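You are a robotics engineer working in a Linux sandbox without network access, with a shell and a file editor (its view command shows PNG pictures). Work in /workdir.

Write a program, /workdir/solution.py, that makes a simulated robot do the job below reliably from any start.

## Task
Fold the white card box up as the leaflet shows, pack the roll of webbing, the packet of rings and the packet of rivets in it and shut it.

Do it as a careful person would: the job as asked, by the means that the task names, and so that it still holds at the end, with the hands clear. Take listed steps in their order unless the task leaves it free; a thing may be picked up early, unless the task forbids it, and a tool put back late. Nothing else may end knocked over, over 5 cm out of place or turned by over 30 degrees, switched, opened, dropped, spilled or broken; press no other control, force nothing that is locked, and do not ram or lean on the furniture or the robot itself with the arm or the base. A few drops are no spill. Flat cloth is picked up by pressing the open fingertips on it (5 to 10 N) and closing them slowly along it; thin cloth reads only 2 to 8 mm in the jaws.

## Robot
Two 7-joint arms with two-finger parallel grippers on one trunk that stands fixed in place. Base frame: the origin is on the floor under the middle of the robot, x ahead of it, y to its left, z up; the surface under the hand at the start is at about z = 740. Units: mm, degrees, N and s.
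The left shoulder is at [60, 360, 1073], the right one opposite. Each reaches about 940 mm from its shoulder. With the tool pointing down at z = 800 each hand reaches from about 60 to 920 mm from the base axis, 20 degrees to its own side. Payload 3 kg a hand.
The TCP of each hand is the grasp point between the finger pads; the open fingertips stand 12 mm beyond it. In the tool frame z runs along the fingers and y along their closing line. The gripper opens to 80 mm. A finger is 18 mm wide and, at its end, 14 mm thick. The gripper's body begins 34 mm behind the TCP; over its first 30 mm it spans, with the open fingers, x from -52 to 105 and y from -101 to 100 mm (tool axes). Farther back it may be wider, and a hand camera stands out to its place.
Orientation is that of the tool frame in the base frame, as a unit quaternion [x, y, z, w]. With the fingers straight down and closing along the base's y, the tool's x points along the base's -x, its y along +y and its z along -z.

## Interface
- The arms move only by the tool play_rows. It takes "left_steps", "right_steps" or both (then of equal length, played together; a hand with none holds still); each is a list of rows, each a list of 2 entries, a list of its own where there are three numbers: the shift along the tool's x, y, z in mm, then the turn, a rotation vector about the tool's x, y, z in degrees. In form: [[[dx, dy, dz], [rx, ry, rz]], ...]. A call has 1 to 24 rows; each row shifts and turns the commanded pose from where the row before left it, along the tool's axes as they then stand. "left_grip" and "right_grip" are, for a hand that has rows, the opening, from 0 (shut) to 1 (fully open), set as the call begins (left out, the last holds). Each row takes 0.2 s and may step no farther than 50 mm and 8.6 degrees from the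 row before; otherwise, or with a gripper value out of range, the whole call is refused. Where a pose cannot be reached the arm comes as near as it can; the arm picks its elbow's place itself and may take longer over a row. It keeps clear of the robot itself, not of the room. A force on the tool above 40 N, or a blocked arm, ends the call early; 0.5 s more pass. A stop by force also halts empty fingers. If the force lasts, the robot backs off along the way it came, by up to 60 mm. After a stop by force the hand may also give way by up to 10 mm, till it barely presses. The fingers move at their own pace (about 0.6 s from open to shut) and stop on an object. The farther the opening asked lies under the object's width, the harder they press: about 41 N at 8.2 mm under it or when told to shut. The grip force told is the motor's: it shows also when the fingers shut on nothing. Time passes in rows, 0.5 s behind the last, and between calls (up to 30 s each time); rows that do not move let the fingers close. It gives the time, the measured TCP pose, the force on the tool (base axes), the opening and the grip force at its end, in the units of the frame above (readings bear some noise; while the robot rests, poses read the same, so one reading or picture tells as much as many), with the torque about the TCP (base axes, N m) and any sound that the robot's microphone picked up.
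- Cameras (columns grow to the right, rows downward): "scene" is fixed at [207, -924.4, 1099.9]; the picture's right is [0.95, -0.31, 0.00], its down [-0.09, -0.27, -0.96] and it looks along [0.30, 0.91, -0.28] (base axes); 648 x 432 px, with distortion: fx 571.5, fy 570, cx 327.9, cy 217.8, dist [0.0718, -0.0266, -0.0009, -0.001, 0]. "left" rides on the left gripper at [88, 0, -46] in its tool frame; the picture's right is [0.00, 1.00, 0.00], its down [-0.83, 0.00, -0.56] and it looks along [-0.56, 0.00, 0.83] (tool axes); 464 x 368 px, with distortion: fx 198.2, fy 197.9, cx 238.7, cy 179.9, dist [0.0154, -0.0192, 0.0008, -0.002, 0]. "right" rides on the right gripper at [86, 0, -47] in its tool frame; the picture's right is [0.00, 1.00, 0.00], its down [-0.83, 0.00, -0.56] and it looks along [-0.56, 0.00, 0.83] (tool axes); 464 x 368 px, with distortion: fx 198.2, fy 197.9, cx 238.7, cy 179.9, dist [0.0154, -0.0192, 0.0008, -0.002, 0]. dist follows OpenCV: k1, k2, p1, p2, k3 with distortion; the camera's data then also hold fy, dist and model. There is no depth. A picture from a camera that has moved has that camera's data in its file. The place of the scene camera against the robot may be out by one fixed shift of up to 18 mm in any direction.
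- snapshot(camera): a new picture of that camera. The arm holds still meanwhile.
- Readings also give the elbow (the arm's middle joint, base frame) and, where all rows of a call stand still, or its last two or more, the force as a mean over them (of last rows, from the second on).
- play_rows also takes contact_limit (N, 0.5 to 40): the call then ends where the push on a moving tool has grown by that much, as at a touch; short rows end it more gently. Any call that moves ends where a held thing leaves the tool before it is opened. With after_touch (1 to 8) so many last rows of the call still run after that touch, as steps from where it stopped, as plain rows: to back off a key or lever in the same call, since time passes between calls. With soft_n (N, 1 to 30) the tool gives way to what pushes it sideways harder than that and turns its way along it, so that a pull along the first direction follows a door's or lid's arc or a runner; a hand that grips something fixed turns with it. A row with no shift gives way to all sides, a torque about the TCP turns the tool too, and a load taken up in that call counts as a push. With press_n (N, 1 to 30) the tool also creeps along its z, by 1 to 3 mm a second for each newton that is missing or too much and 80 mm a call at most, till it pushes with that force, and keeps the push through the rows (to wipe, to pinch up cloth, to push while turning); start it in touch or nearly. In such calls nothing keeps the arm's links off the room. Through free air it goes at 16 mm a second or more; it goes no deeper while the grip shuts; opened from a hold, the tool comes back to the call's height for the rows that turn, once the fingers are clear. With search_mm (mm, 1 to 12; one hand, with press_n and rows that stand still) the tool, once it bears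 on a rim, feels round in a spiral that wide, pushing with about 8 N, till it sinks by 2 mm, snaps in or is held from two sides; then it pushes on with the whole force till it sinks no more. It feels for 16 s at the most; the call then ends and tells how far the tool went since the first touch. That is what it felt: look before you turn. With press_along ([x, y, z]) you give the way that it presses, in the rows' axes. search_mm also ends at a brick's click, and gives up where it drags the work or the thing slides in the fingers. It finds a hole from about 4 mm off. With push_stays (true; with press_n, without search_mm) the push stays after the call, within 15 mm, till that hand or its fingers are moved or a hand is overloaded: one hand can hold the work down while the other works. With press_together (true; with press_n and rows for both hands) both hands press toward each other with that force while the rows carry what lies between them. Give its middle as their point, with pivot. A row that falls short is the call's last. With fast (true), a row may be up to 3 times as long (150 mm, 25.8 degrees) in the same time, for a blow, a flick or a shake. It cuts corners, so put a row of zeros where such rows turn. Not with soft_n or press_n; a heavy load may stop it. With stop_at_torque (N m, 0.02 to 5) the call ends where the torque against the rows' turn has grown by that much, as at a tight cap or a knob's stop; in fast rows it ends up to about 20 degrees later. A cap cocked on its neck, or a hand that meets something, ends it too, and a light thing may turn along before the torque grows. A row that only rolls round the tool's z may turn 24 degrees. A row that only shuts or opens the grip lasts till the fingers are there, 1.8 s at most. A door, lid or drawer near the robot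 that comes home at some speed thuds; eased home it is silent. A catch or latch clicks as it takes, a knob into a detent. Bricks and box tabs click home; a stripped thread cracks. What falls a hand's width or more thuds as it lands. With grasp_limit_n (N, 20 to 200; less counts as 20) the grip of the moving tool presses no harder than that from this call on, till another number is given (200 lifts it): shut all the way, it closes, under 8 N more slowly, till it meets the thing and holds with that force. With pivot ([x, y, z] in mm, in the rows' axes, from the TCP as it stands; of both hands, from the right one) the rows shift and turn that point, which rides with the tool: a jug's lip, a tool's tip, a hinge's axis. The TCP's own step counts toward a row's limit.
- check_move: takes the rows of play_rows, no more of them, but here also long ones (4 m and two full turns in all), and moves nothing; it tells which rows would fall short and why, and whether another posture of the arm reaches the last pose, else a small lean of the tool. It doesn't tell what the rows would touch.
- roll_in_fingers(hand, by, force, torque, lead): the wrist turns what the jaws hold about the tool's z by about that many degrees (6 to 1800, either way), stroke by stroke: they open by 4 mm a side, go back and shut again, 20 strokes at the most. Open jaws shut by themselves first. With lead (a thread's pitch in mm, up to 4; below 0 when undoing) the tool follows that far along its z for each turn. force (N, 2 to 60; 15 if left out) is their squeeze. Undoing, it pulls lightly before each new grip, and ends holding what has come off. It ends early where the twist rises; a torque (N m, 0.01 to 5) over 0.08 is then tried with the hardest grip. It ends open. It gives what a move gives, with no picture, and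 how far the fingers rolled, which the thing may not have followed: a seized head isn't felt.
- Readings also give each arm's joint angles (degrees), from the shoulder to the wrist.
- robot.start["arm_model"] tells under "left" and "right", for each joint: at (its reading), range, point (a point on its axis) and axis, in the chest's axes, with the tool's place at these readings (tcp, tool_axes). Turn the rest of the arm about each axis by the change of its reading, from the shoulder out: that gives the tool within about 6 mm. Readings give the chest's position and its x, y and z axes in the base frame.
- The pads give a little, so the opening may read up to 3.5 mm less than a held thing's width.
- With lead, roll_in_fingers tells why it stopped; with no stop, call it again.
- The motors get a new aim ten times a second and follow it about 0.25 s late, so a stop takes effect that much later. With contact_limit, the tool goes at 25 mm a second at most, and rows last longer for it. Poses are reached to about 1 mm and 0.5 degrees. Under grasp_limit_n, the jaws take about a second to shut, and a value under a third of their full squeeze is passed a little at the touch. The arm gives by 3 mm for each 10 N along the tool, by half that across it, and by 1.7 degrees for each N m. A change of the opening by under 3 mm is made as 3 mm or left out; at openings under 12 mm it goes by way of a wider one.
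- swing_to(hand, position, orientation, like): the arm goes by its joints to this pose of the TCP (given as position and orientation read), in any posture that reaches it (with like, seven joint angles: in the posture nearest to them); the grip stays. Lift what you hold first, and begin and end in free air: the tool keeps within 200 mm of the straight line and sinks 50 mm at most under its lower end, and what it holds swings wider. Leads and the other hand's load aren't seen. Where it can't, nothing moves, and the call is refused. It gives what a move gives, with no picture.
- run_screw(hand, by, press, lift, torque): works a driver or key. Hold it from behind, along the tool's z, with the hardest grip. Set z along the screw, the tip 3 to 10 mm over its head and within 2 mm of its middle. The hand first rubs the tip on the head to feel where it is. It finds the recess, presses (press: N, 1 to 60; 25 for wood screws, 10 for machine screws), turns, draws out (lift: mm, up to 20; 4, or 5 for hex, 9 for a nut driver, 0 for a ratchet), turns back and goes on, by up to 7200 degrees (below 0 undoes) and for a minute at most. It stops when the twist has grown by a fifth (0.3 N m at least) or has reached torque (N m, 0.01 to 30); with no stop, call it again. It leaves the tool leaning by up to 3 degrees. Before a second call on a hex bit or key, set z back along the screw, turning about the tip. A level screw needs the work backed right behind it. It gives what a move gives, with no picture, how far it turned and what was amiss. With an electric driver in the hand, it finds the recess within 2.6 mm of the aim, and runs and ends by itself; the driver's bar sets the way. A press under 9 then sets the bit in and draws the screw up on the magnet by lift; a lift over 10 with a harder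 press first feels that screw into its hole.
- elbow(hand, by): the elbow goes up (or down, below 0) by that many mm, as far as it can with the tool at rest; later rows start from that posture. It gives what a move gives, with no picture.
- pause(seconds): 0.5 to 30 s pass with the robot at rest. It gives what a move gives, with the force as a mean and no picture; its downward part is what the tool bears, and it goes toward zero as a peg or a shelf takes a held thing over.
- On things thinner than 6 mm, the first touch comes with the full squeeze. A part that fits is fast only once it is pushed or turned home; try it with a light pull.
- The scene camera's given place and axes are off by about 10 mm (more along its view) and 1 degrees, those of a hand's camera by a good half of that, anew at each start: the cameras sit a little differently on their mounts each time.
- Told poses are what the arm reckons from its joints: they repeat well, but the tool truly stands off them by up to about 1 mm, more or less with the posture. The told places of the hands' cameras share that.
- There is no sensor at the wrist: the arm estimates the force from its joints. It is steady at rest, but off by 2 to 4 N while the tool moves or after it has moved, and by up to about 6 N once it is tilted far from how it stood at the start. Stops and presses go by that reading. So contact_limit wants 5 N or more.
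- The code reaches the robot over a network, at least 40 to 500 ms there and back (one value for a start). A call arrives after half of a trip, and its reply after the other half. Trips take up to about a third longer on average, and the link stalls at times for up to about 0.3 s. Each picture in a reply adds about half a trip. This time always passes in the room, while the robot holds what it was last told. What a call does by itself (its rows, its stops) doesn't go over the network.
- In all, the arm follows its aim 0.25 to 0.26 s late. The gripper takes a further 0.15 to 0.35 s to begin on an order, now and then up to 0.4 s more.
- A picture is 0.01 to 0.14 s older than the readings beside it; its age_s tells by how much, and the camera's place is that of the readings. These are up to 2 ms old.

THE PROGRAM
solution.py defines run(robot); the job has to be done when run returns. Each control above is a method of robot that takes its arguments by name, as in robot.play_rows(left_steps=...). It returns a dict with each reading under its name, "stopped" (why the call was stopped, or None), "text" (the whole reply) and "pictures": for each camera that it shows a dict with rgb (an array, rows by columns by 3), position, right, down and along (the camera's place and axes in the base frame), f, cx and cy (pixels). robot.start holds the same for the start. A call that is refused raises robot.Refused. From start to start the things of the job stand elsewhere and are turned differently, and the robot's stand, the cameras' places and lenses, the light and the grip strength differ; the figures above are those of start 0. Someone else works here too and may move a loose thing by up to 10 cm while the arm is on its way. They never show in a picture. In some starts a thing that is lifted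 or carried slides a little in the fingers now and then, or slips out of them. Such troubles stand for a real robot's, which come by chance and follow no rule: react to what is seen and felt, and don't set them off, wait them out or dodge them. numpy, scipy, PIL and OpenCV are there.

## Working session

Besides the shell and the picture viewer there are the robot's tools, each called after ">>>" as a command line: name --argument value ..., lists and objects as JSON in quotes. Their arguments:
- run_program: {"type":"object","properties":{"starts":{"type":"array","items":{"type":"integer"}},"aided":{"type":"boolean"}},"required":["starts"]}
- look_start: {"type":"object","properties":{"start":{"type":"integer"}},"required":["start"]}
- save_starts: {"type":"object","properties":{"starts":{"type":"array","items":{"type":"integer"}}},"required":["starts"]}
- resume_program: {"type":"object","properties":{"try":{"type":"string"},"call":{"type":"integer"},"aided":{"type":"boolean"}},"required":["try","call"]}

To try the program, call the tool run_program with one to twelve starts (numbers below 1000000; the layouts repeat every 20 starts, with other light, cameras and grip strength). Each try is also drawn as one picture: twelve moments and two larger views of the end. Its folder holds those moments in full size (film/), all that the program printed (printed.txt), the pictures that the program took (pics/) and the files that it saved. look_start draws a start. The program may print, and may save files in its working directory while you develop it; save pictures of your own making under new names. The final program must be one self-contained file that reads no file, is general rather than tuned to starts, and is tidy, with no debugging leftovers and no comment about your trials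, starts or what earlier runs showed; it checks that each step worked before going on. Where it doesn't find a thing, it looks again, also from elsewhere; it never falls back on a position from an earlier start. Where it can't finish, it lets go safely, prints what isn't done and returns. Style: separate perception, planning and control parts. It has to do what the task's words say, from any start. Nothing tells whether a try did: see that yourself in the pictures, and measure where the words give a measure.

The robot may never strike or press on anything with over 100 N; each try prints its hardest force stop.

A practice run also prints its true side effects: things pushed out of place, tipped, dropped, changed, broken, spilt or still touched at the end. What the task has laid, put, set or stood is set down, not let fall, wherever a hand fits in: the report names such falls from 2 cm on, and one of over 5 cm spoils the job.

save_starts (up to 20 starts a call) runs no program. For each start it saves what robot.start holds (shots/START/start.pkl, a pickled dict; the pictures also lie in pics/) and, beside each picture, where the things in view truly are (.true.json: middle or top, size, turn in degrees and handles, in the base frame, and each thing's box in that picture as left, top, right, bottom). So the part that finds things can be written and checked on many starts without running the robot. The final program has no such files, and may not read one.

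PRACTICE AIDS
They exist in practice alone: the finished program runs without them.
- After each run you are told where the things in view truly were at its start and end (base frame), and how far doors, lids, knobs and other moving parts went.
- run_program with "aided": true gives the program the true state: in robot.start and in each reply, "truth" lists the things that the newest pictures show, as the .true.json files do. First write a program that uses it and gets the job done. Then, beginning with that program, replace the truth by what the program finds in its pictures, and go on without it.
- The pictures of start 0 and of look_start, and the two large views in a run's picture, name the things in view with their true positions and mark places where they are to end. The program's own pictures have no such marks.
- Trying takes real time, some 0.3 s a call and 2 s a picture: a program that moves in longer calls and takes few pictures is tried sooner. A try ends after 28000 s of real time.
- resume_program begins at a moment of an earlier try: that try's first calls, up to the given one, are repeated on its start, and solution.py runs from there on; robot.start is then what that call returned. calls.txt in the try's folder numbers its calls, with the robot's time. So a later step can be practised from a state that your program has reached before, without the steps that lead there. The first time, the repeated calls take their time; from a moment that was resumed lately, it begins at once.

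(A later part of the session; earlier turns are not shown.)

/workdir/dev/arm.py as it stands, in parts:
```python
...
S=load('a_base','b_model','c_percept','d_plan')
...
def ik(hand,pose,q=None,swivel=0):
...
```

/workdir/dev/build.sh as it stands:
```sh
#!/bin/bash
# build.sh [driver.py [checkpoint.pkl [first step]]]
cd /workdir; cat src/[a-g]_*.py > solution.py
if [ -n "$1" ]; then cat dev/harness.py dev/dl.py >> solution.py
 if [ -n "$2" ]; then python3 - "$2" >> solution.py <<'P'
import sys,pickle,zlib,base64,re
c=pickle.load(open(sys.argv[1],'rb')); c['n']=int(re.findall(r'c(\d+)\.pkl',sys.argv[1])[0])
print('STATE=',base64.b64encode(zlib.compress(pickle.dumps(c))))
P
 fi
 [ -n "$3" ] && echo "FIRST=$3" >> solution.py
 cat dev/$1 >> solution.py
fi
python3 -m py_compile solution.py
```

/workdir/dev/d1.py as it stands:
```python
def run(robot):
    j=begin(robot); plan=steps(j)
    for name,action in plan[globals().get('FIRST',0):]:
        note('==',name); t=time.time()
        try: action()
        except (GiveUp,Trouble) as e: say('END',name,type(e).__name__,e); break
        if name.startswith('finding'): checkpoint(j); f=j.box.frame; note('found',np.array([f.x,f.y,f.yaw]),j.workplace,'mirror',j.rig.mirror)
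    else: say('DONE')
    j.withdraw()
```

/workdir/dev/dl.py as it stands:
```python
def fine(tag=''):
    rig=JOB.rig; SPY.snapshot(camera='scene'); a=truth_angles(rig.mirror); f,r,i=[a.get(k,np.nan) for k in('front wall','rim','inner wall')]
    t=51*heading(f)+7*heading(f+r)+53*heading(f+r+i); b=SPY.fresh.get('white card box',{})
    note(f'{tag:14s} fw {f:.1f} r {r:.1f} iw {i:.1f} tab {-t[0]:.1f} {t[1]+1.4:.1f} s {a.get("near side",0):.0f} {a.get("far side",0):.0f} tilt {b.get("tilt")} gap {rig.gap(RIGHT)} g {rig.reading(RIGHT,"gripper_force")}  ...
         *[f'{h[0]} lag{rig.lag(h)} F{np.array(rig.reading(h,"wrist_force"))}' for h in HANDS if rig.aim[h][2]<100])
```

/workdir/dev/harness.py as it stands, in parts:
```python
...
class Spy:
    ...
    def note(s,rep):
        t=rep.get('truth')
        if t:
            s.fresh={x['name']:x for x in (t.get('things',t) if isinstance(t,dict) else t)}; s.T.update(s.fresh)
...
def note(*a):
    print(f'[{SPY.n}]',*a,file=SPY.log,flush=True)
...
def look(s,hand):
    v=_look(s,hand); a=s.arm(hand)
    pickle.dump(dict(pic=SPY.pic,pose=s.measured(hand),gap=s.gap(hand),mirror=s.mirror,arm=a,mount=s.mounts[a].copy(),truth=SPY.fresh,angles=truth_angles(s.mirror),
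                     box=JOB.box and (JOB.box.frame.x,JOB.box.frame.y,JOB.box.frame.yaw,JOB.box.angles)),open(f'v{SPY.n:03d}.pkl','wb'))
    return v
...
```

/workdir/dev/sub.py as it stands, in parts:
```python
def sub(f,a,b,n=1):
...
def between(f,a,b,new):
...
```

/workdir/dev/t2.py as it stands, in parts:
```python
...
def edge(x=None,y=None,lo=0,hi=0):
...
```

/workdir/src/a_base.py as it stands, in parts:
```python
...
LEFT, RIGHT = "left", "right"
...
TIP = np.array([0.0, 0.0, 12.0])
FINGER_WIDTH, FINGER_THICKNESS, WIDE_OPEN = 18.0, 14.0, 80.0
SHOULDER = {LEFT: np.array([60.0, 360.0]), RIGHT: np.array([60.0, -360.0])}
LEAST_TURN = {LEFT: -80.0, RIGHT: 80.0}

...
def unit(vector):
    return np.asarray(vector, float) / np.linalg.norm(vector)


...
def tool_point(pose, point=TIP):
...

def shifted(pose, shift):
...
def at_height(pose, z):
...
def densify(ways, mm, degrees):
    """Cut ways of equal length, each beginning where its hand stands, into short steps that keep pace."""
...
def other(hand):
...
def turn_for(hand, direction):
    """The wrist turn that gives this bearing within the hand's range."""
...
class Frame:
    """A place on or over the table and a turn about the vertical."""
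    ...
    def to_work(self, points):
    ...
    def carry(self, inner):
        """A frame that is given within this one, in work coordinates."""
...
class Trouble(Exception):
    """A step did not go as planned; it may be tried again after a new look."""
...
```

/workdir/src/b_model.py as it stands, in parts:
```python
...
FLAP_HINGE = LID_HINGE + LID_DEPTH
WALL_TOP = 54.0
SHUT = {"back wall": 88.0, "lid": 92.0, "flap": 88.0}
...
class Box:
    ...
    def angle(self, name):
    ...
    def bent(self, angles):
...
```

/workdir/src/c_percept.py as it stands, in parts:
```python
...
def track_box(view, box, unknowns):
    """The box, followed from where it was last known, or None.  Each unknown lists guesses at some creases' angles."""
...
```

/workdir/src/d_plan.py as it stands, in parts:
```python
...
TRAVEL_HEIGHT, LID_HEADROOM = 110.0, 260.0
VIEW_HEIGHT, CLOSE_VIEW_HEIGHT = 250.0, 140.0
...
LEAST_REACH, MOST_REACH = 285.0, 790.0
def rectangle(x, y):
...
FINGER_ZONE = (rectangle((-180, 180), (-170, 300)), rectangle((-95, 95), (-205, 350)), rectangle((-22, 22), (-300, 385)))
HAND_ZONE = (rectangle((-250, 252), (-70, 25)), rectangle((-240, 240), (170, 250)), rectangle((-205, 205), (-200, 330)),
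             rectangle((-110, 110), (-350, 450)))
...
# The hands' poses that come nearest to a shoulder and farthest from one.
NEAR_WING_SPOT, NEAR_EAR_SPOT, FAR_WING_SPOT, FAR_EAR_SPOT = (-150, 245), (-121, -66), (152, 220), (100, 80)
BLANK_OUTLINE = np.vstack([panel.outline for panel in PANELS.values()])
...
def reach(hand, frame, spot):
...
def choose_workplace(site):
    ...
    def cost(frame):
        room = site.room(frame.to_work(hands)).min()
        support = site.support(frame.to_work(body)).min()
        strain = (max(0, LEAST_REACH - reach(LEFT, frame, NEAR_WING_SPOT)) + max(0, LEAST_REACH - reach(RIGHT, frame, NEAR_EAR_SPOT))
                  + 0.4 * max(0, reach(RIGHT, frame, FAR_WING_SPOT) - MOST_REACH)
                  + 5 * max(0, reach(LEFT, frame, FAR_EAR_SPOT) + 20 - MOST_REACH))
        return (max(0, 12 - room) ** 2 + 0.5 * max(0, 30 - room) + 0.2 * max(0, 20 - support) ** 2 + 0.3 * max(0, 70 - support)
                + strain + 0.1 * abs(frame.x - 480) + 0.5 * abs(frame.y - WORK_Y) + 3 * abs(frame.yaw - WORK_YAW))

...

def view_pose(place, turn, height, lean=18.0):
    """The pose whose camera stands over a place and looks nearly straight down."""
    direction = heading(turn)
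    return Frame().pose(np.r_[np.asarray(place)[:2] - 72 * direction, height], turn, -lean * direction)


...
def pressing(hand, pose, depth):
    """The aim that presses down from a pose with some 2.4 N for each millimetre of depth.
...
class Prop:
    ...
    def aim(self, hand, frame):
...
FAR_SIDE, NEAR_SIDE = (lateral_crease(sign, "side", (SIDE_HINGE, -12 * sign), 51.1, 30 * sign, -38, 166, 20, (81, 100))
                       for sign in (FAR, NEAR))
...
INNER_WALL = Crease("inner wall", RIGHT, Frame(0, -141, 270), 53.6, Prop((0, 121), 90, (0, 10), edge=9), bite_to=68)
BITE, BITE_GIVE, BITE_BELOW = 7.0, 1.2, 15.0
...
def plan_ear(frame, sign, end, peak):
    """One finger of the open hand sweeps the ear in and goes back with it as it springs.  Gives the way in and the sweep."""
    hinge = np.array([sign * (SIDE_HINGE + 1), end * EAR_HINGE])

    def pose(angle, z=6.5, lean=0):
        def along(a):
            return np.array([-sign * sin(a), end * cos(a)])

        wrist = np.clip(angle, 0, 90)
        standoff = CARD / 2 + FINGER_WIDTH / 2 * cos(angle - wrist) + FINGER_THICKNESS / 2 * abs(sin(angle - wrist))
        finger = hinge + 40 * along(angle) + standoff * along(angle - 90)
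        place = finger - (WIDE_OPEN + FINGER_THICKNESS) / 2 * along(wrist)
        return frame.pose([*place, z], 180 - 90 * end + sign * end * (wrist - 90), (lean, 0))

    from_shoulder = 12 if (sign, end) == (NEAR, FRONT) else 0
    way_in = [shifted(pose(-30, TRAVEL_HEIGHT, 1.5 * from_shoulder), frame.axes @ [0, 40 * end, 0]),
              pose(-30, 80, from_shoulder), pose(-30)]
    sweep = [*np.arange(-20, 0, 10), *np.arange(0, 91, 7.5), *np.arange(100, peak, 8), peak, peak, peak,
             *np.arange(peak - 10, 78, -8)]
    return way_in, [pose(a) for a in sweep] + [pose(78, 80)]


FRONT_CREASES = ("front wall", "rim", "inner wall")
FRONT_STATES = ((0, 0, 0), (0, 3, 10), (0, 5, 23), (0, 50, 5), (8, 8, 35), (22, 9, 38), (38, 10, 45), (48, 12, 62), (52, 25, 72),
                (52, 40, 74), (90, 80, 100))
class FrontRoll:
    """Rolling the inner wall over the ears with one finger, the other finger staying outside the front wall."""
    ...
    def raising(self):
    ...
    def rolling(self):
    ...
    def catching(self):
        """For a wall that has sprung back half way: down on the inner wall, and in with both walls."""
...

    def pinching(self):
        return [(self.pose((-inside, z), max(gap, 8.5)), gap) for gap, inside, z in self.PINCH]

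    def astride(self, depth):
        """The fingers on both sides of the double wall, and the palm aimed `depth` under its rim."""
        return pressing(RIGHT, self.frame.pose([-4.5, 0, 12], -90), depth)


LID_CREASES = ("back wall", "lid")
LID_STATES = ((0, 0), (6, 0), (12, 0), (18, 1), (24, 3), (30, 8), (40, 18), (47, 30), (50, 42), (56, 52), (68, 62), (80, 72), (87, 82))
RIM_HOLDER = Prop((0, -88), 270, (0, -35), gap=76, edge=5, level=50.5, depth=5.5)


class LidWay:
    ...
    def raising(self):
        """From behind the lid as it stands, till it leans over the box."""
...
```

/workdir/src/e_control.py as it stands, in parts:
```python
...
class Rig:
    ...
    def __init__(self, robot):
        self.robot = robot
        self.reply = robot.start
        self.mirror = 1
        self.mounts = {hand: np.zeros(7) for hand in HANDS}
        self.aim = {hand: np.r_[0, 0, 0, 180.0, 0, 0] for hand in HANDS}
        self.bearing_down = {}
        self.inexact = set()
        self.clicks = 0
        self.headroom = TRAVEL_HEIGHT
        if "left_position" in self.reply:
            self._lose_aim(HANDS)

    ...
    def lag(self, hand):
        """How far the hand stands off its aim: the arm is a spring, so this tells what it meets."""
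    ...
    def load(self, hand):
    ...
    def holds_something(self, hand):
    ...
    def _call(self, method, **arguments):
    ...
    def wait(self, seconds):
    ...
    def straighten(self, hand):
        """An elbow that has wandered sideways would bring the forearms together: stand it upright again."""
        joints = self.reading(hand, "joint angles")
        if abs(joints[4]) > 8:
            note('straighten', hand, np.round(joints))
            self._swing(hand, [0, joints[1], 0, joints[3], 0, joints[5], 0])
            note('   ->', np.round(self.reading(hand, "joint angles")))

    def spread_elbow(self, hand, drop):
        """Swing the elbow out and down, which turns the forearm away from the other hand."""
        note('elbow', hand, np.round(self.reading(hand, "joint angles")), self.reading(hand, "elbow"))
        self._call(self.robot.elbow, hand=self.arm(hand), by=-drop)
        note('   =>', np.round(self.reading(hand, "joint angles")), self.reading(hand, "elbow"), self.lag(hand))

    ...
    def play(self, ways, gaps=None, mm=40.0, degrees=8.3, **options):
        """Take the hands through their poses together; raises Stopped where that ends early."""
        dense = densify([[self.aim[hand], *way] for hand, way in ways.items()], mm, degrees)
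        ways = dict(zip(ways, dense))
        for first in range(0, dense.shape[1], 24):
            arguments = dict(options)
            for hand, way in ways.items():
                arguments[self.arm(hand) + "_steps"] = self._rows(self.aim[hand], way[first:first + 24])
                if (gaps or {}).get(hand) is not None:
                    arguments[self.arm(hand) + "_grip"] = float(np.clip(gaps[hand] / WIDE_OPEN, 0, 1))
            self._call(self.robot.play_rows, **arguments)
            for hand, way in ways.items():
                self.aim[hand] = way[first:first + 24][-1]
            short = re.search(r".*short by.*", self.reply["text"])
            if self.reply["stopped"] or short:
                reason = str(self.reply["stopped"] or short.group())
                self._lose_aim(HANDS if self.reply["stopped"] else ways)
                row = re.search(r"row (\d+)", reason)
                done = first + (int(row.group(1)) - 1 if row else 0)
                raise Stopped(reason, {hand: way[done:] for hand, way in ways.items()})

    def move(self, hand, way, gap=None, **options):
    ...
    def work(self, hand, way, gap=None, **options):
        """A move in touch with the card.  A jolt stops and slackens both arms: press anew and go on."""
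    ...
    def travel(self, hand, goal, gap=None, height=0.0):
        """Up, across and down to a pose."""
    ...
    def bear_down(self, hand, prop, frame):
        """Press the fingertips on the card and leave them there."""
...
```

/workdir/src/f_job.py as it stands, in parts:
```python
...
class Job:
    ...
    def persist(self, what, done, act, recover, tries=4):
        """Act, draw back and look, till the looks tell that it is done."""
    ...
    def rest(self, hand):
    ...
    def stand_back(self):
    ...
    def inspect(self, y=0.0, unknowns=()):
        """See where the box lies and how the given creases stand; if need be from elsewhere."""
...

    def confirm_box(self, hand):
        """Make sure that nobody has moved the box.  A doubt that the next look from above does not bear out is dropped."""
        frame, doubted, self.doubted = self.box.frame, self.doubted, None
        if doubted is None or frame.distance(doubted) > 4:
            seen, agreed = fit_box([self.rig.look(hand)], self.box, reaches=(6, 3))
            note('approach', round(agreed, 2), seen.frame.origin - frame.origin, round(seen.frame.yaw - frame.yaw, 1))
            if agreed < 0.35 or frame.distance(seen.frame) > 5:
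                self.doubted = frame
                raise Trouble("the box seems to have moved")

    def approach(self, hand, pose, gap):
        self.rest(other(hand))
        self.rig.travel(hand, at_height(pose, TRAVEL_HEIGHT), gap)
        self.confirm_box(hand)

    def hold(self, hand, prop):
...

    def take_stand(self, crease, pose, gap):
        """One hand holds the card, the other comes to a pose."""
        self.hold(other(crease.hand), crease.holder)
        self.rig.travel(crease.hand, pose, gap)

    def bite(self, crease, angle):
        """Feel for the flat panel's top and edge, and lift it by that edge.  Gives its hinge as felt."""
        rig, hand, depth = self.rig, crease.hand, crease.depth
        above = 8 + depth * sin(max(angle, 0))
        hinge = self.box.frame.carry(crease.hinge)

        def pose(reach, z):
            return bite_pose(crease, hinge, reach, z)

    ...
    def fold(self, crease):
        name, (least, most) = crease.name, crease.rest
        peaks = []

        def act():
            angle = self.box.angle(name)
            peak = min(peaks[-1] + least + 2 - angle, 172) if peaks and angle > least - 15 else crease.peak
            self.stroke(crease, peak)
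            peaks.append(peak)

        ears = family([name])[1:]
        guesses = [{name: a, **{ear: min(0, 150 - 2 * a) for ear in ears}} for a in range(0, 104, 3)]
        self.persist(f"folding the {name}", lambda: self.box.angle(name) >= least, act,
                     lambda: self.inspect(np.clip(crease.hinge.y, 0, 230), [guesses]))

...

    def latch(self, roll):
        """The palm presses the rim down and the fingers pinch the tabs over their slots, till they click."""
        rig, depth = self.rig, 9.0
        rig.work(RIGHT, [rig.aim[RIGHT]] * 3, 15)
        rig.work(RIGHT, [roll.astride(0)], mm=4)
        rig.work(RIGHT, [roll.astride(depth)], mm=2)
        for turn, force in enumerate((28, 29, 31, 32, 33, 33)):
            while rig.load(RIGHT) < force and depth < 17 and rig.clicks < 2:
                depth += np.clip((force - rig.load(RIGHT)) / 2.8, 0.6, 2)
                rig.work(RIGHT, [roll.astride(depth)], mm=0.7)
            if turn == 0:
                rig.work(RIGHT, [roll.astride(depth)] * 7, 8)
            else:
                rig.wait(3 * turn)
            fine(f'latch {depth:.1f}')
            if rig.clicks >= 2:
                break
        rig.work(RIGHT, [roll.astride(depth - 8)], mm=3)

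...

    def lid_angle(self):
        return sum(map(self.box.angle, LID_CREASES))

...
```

```bash
cd /workdir && grep -h "approach" runs/0[6-8]*/log.txt | awk '{print $3}' | sort -n | uniq -c | head -30; cat dev/sub.py; sed -n 1,80p dev/arm.py
```

```text
      1 [-5.1,
      1 0.23
      1 0.25
      1 0.27
      1 0.28
      1 0.3
      1 0.31
      1 0.32
      1 0.44
      1 0.45
      1 0.46
      1 0.48
      1 0.52
      1 0.55
      1 0.57
      1 0.58
      3 0.59
      1 0.6
      2 0.61
      1 0.62
      1 0.63
      1 0.65
      1 0.66
      2 0.67
      4 0.69
      1 0.7
      1 0.71
      3 0.72
      1 0.73
      1 0.74
def sub(f,a,b,n=1):
    s=open(f).read(); assert s.count(a)>=1,(f,a); open(f,'w').write(s.replace(a,b) if n==0 else s.replace(a,b,n))
def between(f,a,b,new):
    s=open(f).read(); i=s.index(a); k=s.index(b,i+1) if b else len(s); open(f,'w').write(s[:i]+new+s[k:])
A,B,V,P,C,J,G=['/workdir/src/'+n+'.py' for n in('a_base','b_model','c_percept','d_plan','e_control','f_job','g_run')]
"""offline arm model: IK with upright elbow, rough link shapes"""
import sys,pickle,numpy as np
sys.path.insert(0,'/workdir/dev')
from pt import load
from scipy.optimize import least_squares
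from scipy.spatial import cKDTree
S=load('a_base','b_model','c_percept','d_plan')
AM=pickle.load(open('/workdir/shots/0/start.pkl','rb'))['arm_model']['right']
AX=np.array(AM['axis']); AX/=np.linalg.norm(AX,axis=1)[:,None]; PT=np.array(AM['point'])+[0,0,333]; Q0=np.array(AM['at']); RG=np.array(AM['range'])
TCP=np.array(AM['tcp'])+[0,0,333]; TA=np.array(AM['tool_axes']).T
def rod(a,t):
    K=np.array([[0,-a[2],a[1]],[a[2],0,-a[0]],[-a[1],a[0],0]]); return np.eye(3)+np.sin(t)*K+(1-np.cos(t))*K@K
def fk(q):
    R=np.eye(3); t=np.zeros(3); out=[]
    for a,p,d in zip(AX,PT,np.radians(q-Q0)):
        r=rod(a,d); t=R@(p-r@p)+t; R=R@r; out.append((R,t))
    return out
def M(pose): return pose*[1,-1,1,-1,1,-1]+[0,0,0,360,0,0]
def ik(hand,pose,q=None,swivel=0):
    if hand=='left': pose=M(pose)
    A=S.attitude(pose)
    def f(q):
        o=fk(q); R,t=o[6]; E=o[2][0]@PT[3]+o[2][1]-PT[0]; W=o[4][0]@PT[5]+o[4][1]-PT[0]
        n=np.array([-W[1],W[0],0])/np.hypot(*W[:2]); D=(R@TA)@A.T
        return np.r_[R@TCP+t-pose[:3],200*(D-np.eye(3)).ravel(),.02*(E@n+swivel)]
    if q is None:
        b=S.bearing(pose[:2]-PT[0,:2]); q=np.array([b,25,0,125,0,30,np.clip(b-(pose[3]-180),-200,110)])
    else: q=np.r_[q[:6],np.clip(S.bearing(pose[:2]-PT[0,:2])-(pose[3]-180),-200,110)]
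    r=least_squares(f,np.clip(q,RG[:,0]+2.1,RG[:,1]-2.1),bounds=(RG[:,0]+2,RG[:,1]-2),xtol=1e-4,ftol=1e-4,max_nfev=40)
    return r.x,np.linalg.norm(r.fun[:-1])
def cyl(c,a,r,l0,l1,d=7):
    a=S.unit(a); u=S.unit(np.cross(a,[.3,.5,.8])); v=np.cross(a,u); P=[]
    for rr,ls in [(r,np.linspace(l0,l1,int(abs(l1-l0)/d)+2))]+[(x,(l0,l1)) for x in np.arange(0.1,r,d)]:
        th=np.linspace(0,2*np.pi,int(6.3*rr/d)+1,endpoint=False)
        for l in ls: P.append(c+l*a+rr*(np.outer(np.cos(th),u)+np.outer(np.sin(th),v)))
    return np.vstack(P)
def boxp(c,A,lo,hi,d=7):
    g=np.stack(np.meshgrid(*[np.linspace(a,b,int((b-a)/d)+2) for a,b in zip(lo,hi)],indexing='ij'),-1).reshape(-1,3)
    return c+g[((g==lo)|(g==hi)).any(1)]@A.T
W=PT[5]; y6=AX[5]; z5=AX[4]; x5=np.cross(y6,z5)
L5=np.vstack([cyl(W,y6,50,45,115),cyl(W,y6,35,115,128),boxp(W,np.c_[x5,y6,z5],[-35,60,-150],[35,112,0]),boxp(W,np.c_[x5,y6,z5],[-40,30,-220],[40,85,-150]),cyl(W,z5,55,-330,-200)])
L6=np.vstack([cyl(W,y6,48,-50,45),cyl(PT[6],AX[6],44,-189,-55)])
HAND=np.vstack([cyl(PT[6],AX[6],44,-55,0),boxp(TCP,TA,[-32,-101,-100],[32,101,-34]),boxp(TCP,TA,[32,-20,-70],[105,20,-34]),boxp(TCP,TA,[-52,-20,-64],[-32,20,-34])])
def shape(hand,q):
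    o=fk(q); P=[L@o[k][0].T+o[k][1] for k,L in((4,L5),(5,L6),(6,HAND))]
    return [p*[1,-1,1] for p in P] if hand=='left' else P
def clear(ql,qr):
    a,b=shape('left',ql),shape('right',qr); la=np.concatenate([[k]*len(p) for k,p in zip('56h',a)]); lb=np.concatenate([[k]*len(p) for k,p in zip('56h',b)])
    d,i=cKDTree(np.vstack(a)).query(np.vstack(b),distance_upper_bound=120); k=d.argmin()
    return (d[k],la[i[k]]+lb[k]) if np.isfinite(d[k]) else (120,'--')
if __name__=='__main__':
    ql=np.array([24.9,33.3,11.8,125.1,1.0,28.2,-132.9]); qr=np.array([29.1,16.8,17.8,153.4,-14.4,14.0,-42.1])
    for q in(ql,qr): R,t=fk(q)[6]; print(R@TCP+t)
    print(clear(ql,qr),clear(ql,np.array([31.8,16.9,15.7,153.6,-12.4,13.5,-43.3])))
    f=S.Frame(440,-10,12.5); c=S.NEAR_SIDE.swapped(); q1,e=ik('left',c.holder.over(f,0)); print(q1,e)
    for p in S.plan_bite(c,f.carry(c.hinge))[0][::3]: q2,e=ik('right',p); print(q2,round(e,1),clear(q1,q2))
```

```bash
cd /workdir/dev && cp -r ../src /workdir/src_bak_$(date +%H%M) && cat > /tmp/e1.py <<'EOF'
from sub import *
# 2. uncramped
sub(A,'LEAST_TURN =','SHOULDER_HEIGHT, WRIST_BEHIND_TCP = 333.0, 207.0\nLEAST_TURN =')
sub(P,'def view_pose(','''def uncramped(hand, pose):
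    """The pose, leant away from the shoulder about the fingertips where the elbow cannot fold far enough."""
    wrist = tool_point(pose, np.array([0, 0, -WRIST_BEHIND_TCP]))
    away = wrist[:2] - SHOULDER[hand]
    lack = 88 + np.sqrt(max(0, 188 ** 2 - (wrist[2] - SHOULDER_HEIGHT) ** 2)) - np.linalg.norm(away)
    leant = pose + np.r_[0, 0, 0, 0, np.degrees(max(0, lack) / (WRIST_BEHIND_TCP + TIP[2])) * unit(away)]
    return shifted(leant, tool_point(pose) - tool_point(leant))


def view_pose(''')
sub(C,'''        dense = densify([[self.aim[hand], *way] for hand, way in ways.items()], mm, degrees)
''','''        dense = densify([[self.aim[hand], *way] for hand, way in ways.items()], mm, degrees)
        dense = densify([[self.aim[hand], *(uncramped(hand, pose) for pose in way)] for hand, way in zip(ways, dense)], 48, 8.9)
''')
# 1. ear way in
sub(P,'''    def pose(angle, z=6.5, lean=0):''','''    def pose(angle, z=6.5):''')
sub(P,'''(wrist - 90), (lean, 0))''','''(wrist - 90))''')
between(P,'    from_shoulder = 12','    sweep = [*np','''    aside = frame.axes @ [16 * sign, 0, 0]
    way_in = [shifted(pose(-30, TRAVEL_HEIGHT), aside), shifted(pose(-30), aside), pose(-30)]
''')
sub(P,'rectangle((-250, 252), (-70, 25))','rectangle((-250, 252), (-90, 90))')
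sub(P,'''NEAR_WING_SPOT, NEAR_EAR_SPOT, FAR_WING_SPOT, FAR_EAR_SPOT = (-150, 245), (-121, -66), (152, 220), (100, 80)''',
'''NEAR_SPOTS = ((LEFT, (-150, 245)), (RIGHT, (-121, -66)), (RIGHT, (0, -250)))
FAR_WING_SPOT, FAR_EAR_SPOT = (152, 220), (100, 80)''')
sub(P,'''(max(0, LEAST_REACH - reach(LEFT, frame, NEAR_WING_SPOT)) + max(0, LEAST_REACH - reach(RIGHT, frame, NEAR_EAR_SPOT))''',
'''(sum(max(0, LEAST_REACH - reach(hand, frame, spot)) for hand, spot in NEAR_SPOTS)''')
# 4. order
between(J,'    def take_stand(','    def bite(','''    def take_stand(self, crease, pose, gap):
        """One hand holds the card, the other comes to a pose; the one that the other's forearm passes over goes first."""
        if crease.holder.elbow_drop:
            self.approach(crease.hand, pose, gap)
            self.rig.travel(crease.hand, pose, gap)
            self.rig.bear_down(other(crease.hand), crease.holder, self.box.frame)
        else:
            self.hold(other(crease.hand), crease.holder)
            self.rig.travel(crease.hand, pose, gap)

''')
# 5. posture
sub(J,'''    def approach(self, hand, pose, gap):
        self.rest(other(hand))''','''    def approach(self, hand, pose, gap):
        self.stand_back()''')
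sub(C,'''        self.inexact = set()
''','''        self.inexact = set()
        self.spread = set()
''')
sub(C,'''        if abs(joints[4]) > 8:
''','''        if hand in self.spread or abs(joints[4]) > 8:
            self.spread.discard(hand)
''')
sub(C,'''        self._call(self.robot.elbow,''','''        self.spread.add(hand)
        self._call(self.robot.elbow,''')
# 6. second look
sub(J,'''    def confirm_box(self, hand):''','''    def inspect_crease(self, crease, guesses):
        """Seen from its hinge's side, a panel raised a little looks like a flat one: then look from beyond its edge."""
        self.inspect(np.clip(crease.hinge.y, -20, 230), [guesses])
        if sum(map(self.box.angle, guesses[0].keys() & {crease.name, *FRONT_CREASES})) < 45:
            x, y = self.box.frame.carry(crease.hinge).to_work([crease.depth + 80, 0])
            self.stand_back()
            pose = view_pose([np.clip(x, 230, 760), y], turn_for(crease.hand, 0 if x > 560 else 180), VIEW_HEIGHT)
            self.rig.travel(crease.hand, pose, height=VIEW_HEIGHT)
            self.box = track_box(self.rig.look(crease.hand), self.box, [guesses]) or self.box
            note('second look', {k: round(self.box.angle(k)) for k in guesses[0]})

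    def confirm_box(self, hand):''')
sub(J,'''lambda: self.inspect(np.clip(crease.hinge.y, 0, 230), [guesses]))''','''lambda: self.inspect_crease(crease, guesses))''')
# 8
sub(J,'agreed < 0.35 or','agreed < (0.2 if self.rig.holds_something(hand) else 0.35) or')
# 3 latch
between(J,'    def latch(self, roll):','    def lid_angle(','''    def press_rim(self, roll, pinch):
        """The palm presses the rim down and the fingers pinch the tabs over their slots.  The card yields slowly."""
        rig, depth = self.rig, 9.0
        rig.work(RIGHT, [rig.aim[RIGHT]] * 3, 15)
        rig.work(RIGHT, [roll.astride(0)], mm=4)
        rig.work(RIGHT, [roll.astride(depth)], mm=2)
        for turn, force in enumerate((28, 29.5, 31, 32.5, 34, 35, 35, 35)):
            while rig.load(RIGHT) < force and depth < 19 and not self.latched():
                depth += np.clip((force - rig.load(RIGHT)) / 2.8, 0.6, 2)
                rig.work(RIGHT, [roll.astride(depth)], mm=0.7)
            if turn == 0:
                rig.work(RIGHT, [roll.astride(depth)] * 7, pinch)
            elif not self.latched():
                rig.wait(5)
            fine(f'latch {depth:.1f}')
            if self.latched():
                break
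            roll.centre(rig.lag(RIGHT))
            rig.work(RIGHT, [roll.astride(depth)], mm=0.7)
        rig.work(RIGHT, [roll.astride(depth - 8)], mm=3)

    def latched(self):
        return self.rig.clicks >= 2

    def latch(self, roll):
        for pose, gap in roll.pinching():
            self.rig.work(RIGHT, [(self.rig.aim[RIGHT] + pose) / 2, pose, pose], gap)
        pinch = DOUBLE_WALL - 1.5
        for _ in range(2):
            self.press_rim(roll, pinch)
            if self.latched():
                return
            pinch += np.clip(DOUBLE_WALL - self.rig.gap(RIGHT), -2, 1)
        raise Trouble("the tabs do not click home")

    def front_stands(self):
        return self.box.angle("front wall") > 80 and self.box.angle("rim") > 35

    def roll_front(self):
        rig, frame = self.rig, self.box.frame
        raised = sum(map(self.box.angle, FRONT_CREASES))
        roll = FrontRoll(self.bite(INNER_WALL, raised) if raised < BITE_BELOW else frame.carry(INNER_WALL.hinge))
        if self.front_stands():
            way = roll.straddling()
        else:
            way = roll.raising() + roll.rolling() if raised < 135 else roll.catching()
            rig.clicks = 0
        if raised >= BITE_BELOW:
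            self.take_stand(INNER_WALL, at_height(way[0], TRAVEL_HEIGHT + 10), roll.GAP)
        rig.move(RIGHT, way[:1], roll.GAP)
        rig.move(RIGHT, way[1:2])
        try:
            rig.work(RIGHT, way[2:], mm=4)
            fine('rolled')
            if rig.lag(RIGHT)[2] < 0.8 and not self.front_stands():
                raise Trouble("the inner wall is not under the finger")
            self.latch(roll)
        finally:
            rig.work(RIGHT, [rig.aim[RIGHT]] * 5, WIDE_OPEN)

    def fold_front(self):
        guesses = [dict(zip(FRONT_CREASES, angles)) for angles in FRONT_STATES]
        self.persist("locking the front wall", lambda: self.front_stands() and self.latched(),
                     self.roll_front, lambda: self.inspect_crease(INNER_WALL, guesses))
        self.box = self.box.bent({**guesses[-1], FAR_SIDE.name: 89, NEAR_SIDE.name: 89})

''')
sub(P,'''    def pinching(self):''','''    def straddling(self):
        """For a wall that stands but has not latched."""
        return [self.pose((-22, z), self.GAP) for z in (100, 68, 46)]

    def pinching(self):''')
sub(P,'''        return pressing(RIGHT, self.frame.pose([-4.5, 0, 12], -90), depth)
''','''        return pressing(RIGHT, self.frame.pose([-4.5, 0, 12], -90), depth)

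    def centre(self, lag):
        """Give in to the wall's sideways push, which only adds to the friction on the pads."""
        off = (lag @ self.frame.axes)[0]
        self.frame = self.frame.carry(Frame(0.7 * off if abs(off) > 1 else 0.0))
''')
sub(B,'WALL_TOP = 54.0','WALL_TOP, DOUBLE_WALL = 54.0, 9.5')
EOF
python3 /tmp/e1.py 2>&1 || (cp /tmp/e1.py e1.py; python3 e1.py); cd /workdir; bash dev/build.sh; cat > /tmp/t.py <<'EOF'
import sys; sys.path.insert(0,'/workdir/dev')
from arm import *
for z in (12,40,80,122,200,260):
    for r in (200,230,250,270):
        p=np.array([60+r,-360,z,180,0,0.]); u=S.uncramped('right',p); q,e=ik('right',u); q0,e0=ik('right',p)
        print(z,r,np.round(u[4:],1),round(e0,1),round(e,1),round(q[3],1),RG[3])
EOF
python3 /tmp/t.py
```

```text
Traceback (most recent call last):
  File "/tmp/e1.py", line 1, in <module>
    from sub import *
ModuleNotFoundError: No module named 'sub'
12 200 [9.8 0. ] 0.0 0.0 172.0 [  6. 174.]
12 230 [2. 0.] 0.0 0.0 163.3 [  6. 174.]
12 250 [0. 0.] 0.0 0.0 160.4 [  6. 174.]
12 270 [0. 0.] 0.0 0.0 160.4 [  6. 174.]
40 200 [14.4  0. ] 0.0 1.1 172.0 [  6. 174.]
40 230 [6.6 0. ] 0.0 0.3 172.0 [  6. 174.]
40 250 [1.4 0. ] 0.0 0.0 172.0 [  6. 174.]
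40 270 [0. 0.] 0.0 0.0 170.5 [  6. 174.]
80 200 [18.4  0. ] 49.6 1.1 172.0 [  6. 174.]
80 230 [10.5  0. ] 25.1 1.1 172.0 [  6. 174.]
80 250 [5.3 0. ] 8.7 0.8 172.0 [  6. 174.]
80 270 [0.1 0. ] 0.4 0.4 172.0 [  6. 174.]
122 200 [19.9  0. ] 54.8 0.8 172.0 [  6. 174.]
122 230 [12.  0.] 31.2 0.9 172.0 [  6. 174.]
122 250 [6.8 0. ] 15.3 1.0 172.0 [  6. 174.]
122 270 [1.6 0. ] 1.6 1.0 172.0 [  6. 174.]
200 200 [15.9  0. ] 40.0 0.6 172.0 [  6. 174.]
200 230 [8.1 0. ] 18.3 0.6 172.0 [  6. 174.]
200 250 [2.8 0. ] 3.6 0.6 172.0 [  6. 174.]
200 270 [0. 0.] 0.8 0.8 172.0 [  6. 174.]
260 200 [5.2 0. ] 15.0 0.1 172.0 [  6. 174.]
260 230 [0. 0.] 0.4 0.4 172.0 [  6. 174.]
260 250 [0. 0.] 0.9 0.9 172.0 [  6. 174.]
260 270 [0. 0.] 0.0 0.0 171.6 [  6. 174.]
```

```bash
cd /workdir && rm dev/e1.py && sed -i 's/lack = 88 + /lack = 95 + /' src/d_plan.py && sed -i 's/^def run(robot):/PEEK=0\ndef run(robot):/' dev/d1.py && bash dev/build.sh d1.py; cat dev/t7.py; python3 dev/t7.py 2>&1 | tail -25
```

```text
from arm import *
import glob
for f in sorted(glob.glob('/workdir/runs/*/c020.pkl')):
    c=pickle.load(open(f,'rb')); s=S.Site.__new__(S.Site); s.map=S.TableMap([]); s._room,s._support=[x.astype(float) for x in c['site']]
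    w=S.choose_workplace(s); g=S.choose_first_place(s,S.Frame(*c['box'][:3]))
    print(f[14:],np.round(c['box'][:3]),w,S.far_wing_place(w).y,g.origin.round(),[round(S.reach(h,w,p)) for h,p in(('left',S.NEAR_WING_SPOT),('right',S.NEAR_EAR_SPOT),('right',S.FAR_WING_SPOT),('left',S.FAR_EAR_SPOT))])
Traceback (most recent call last):
  File "/workdir/dev/t7.py", line 6, in <module>
    print(f[14:],np.round(c['box'][:3]),w,S.far_wing_place(w).y,g.origin.round(),[round(S.reach(h,w,p)) for h,p in(('left',S.NEAR_WING_SPOT),('right',S.NEAR_EAR_SPOT),('right',S.FAR_WING_SPOT),('left',S.FAR_EAR_SPOT))])
                                                                                                                           ^^^^^^^^^^^^^^^^
AttributeError: module 'sol' has no attribute 'NEAR_WING_SPOT'. Did you mean: 'FAR_WING_SPOT'?
```

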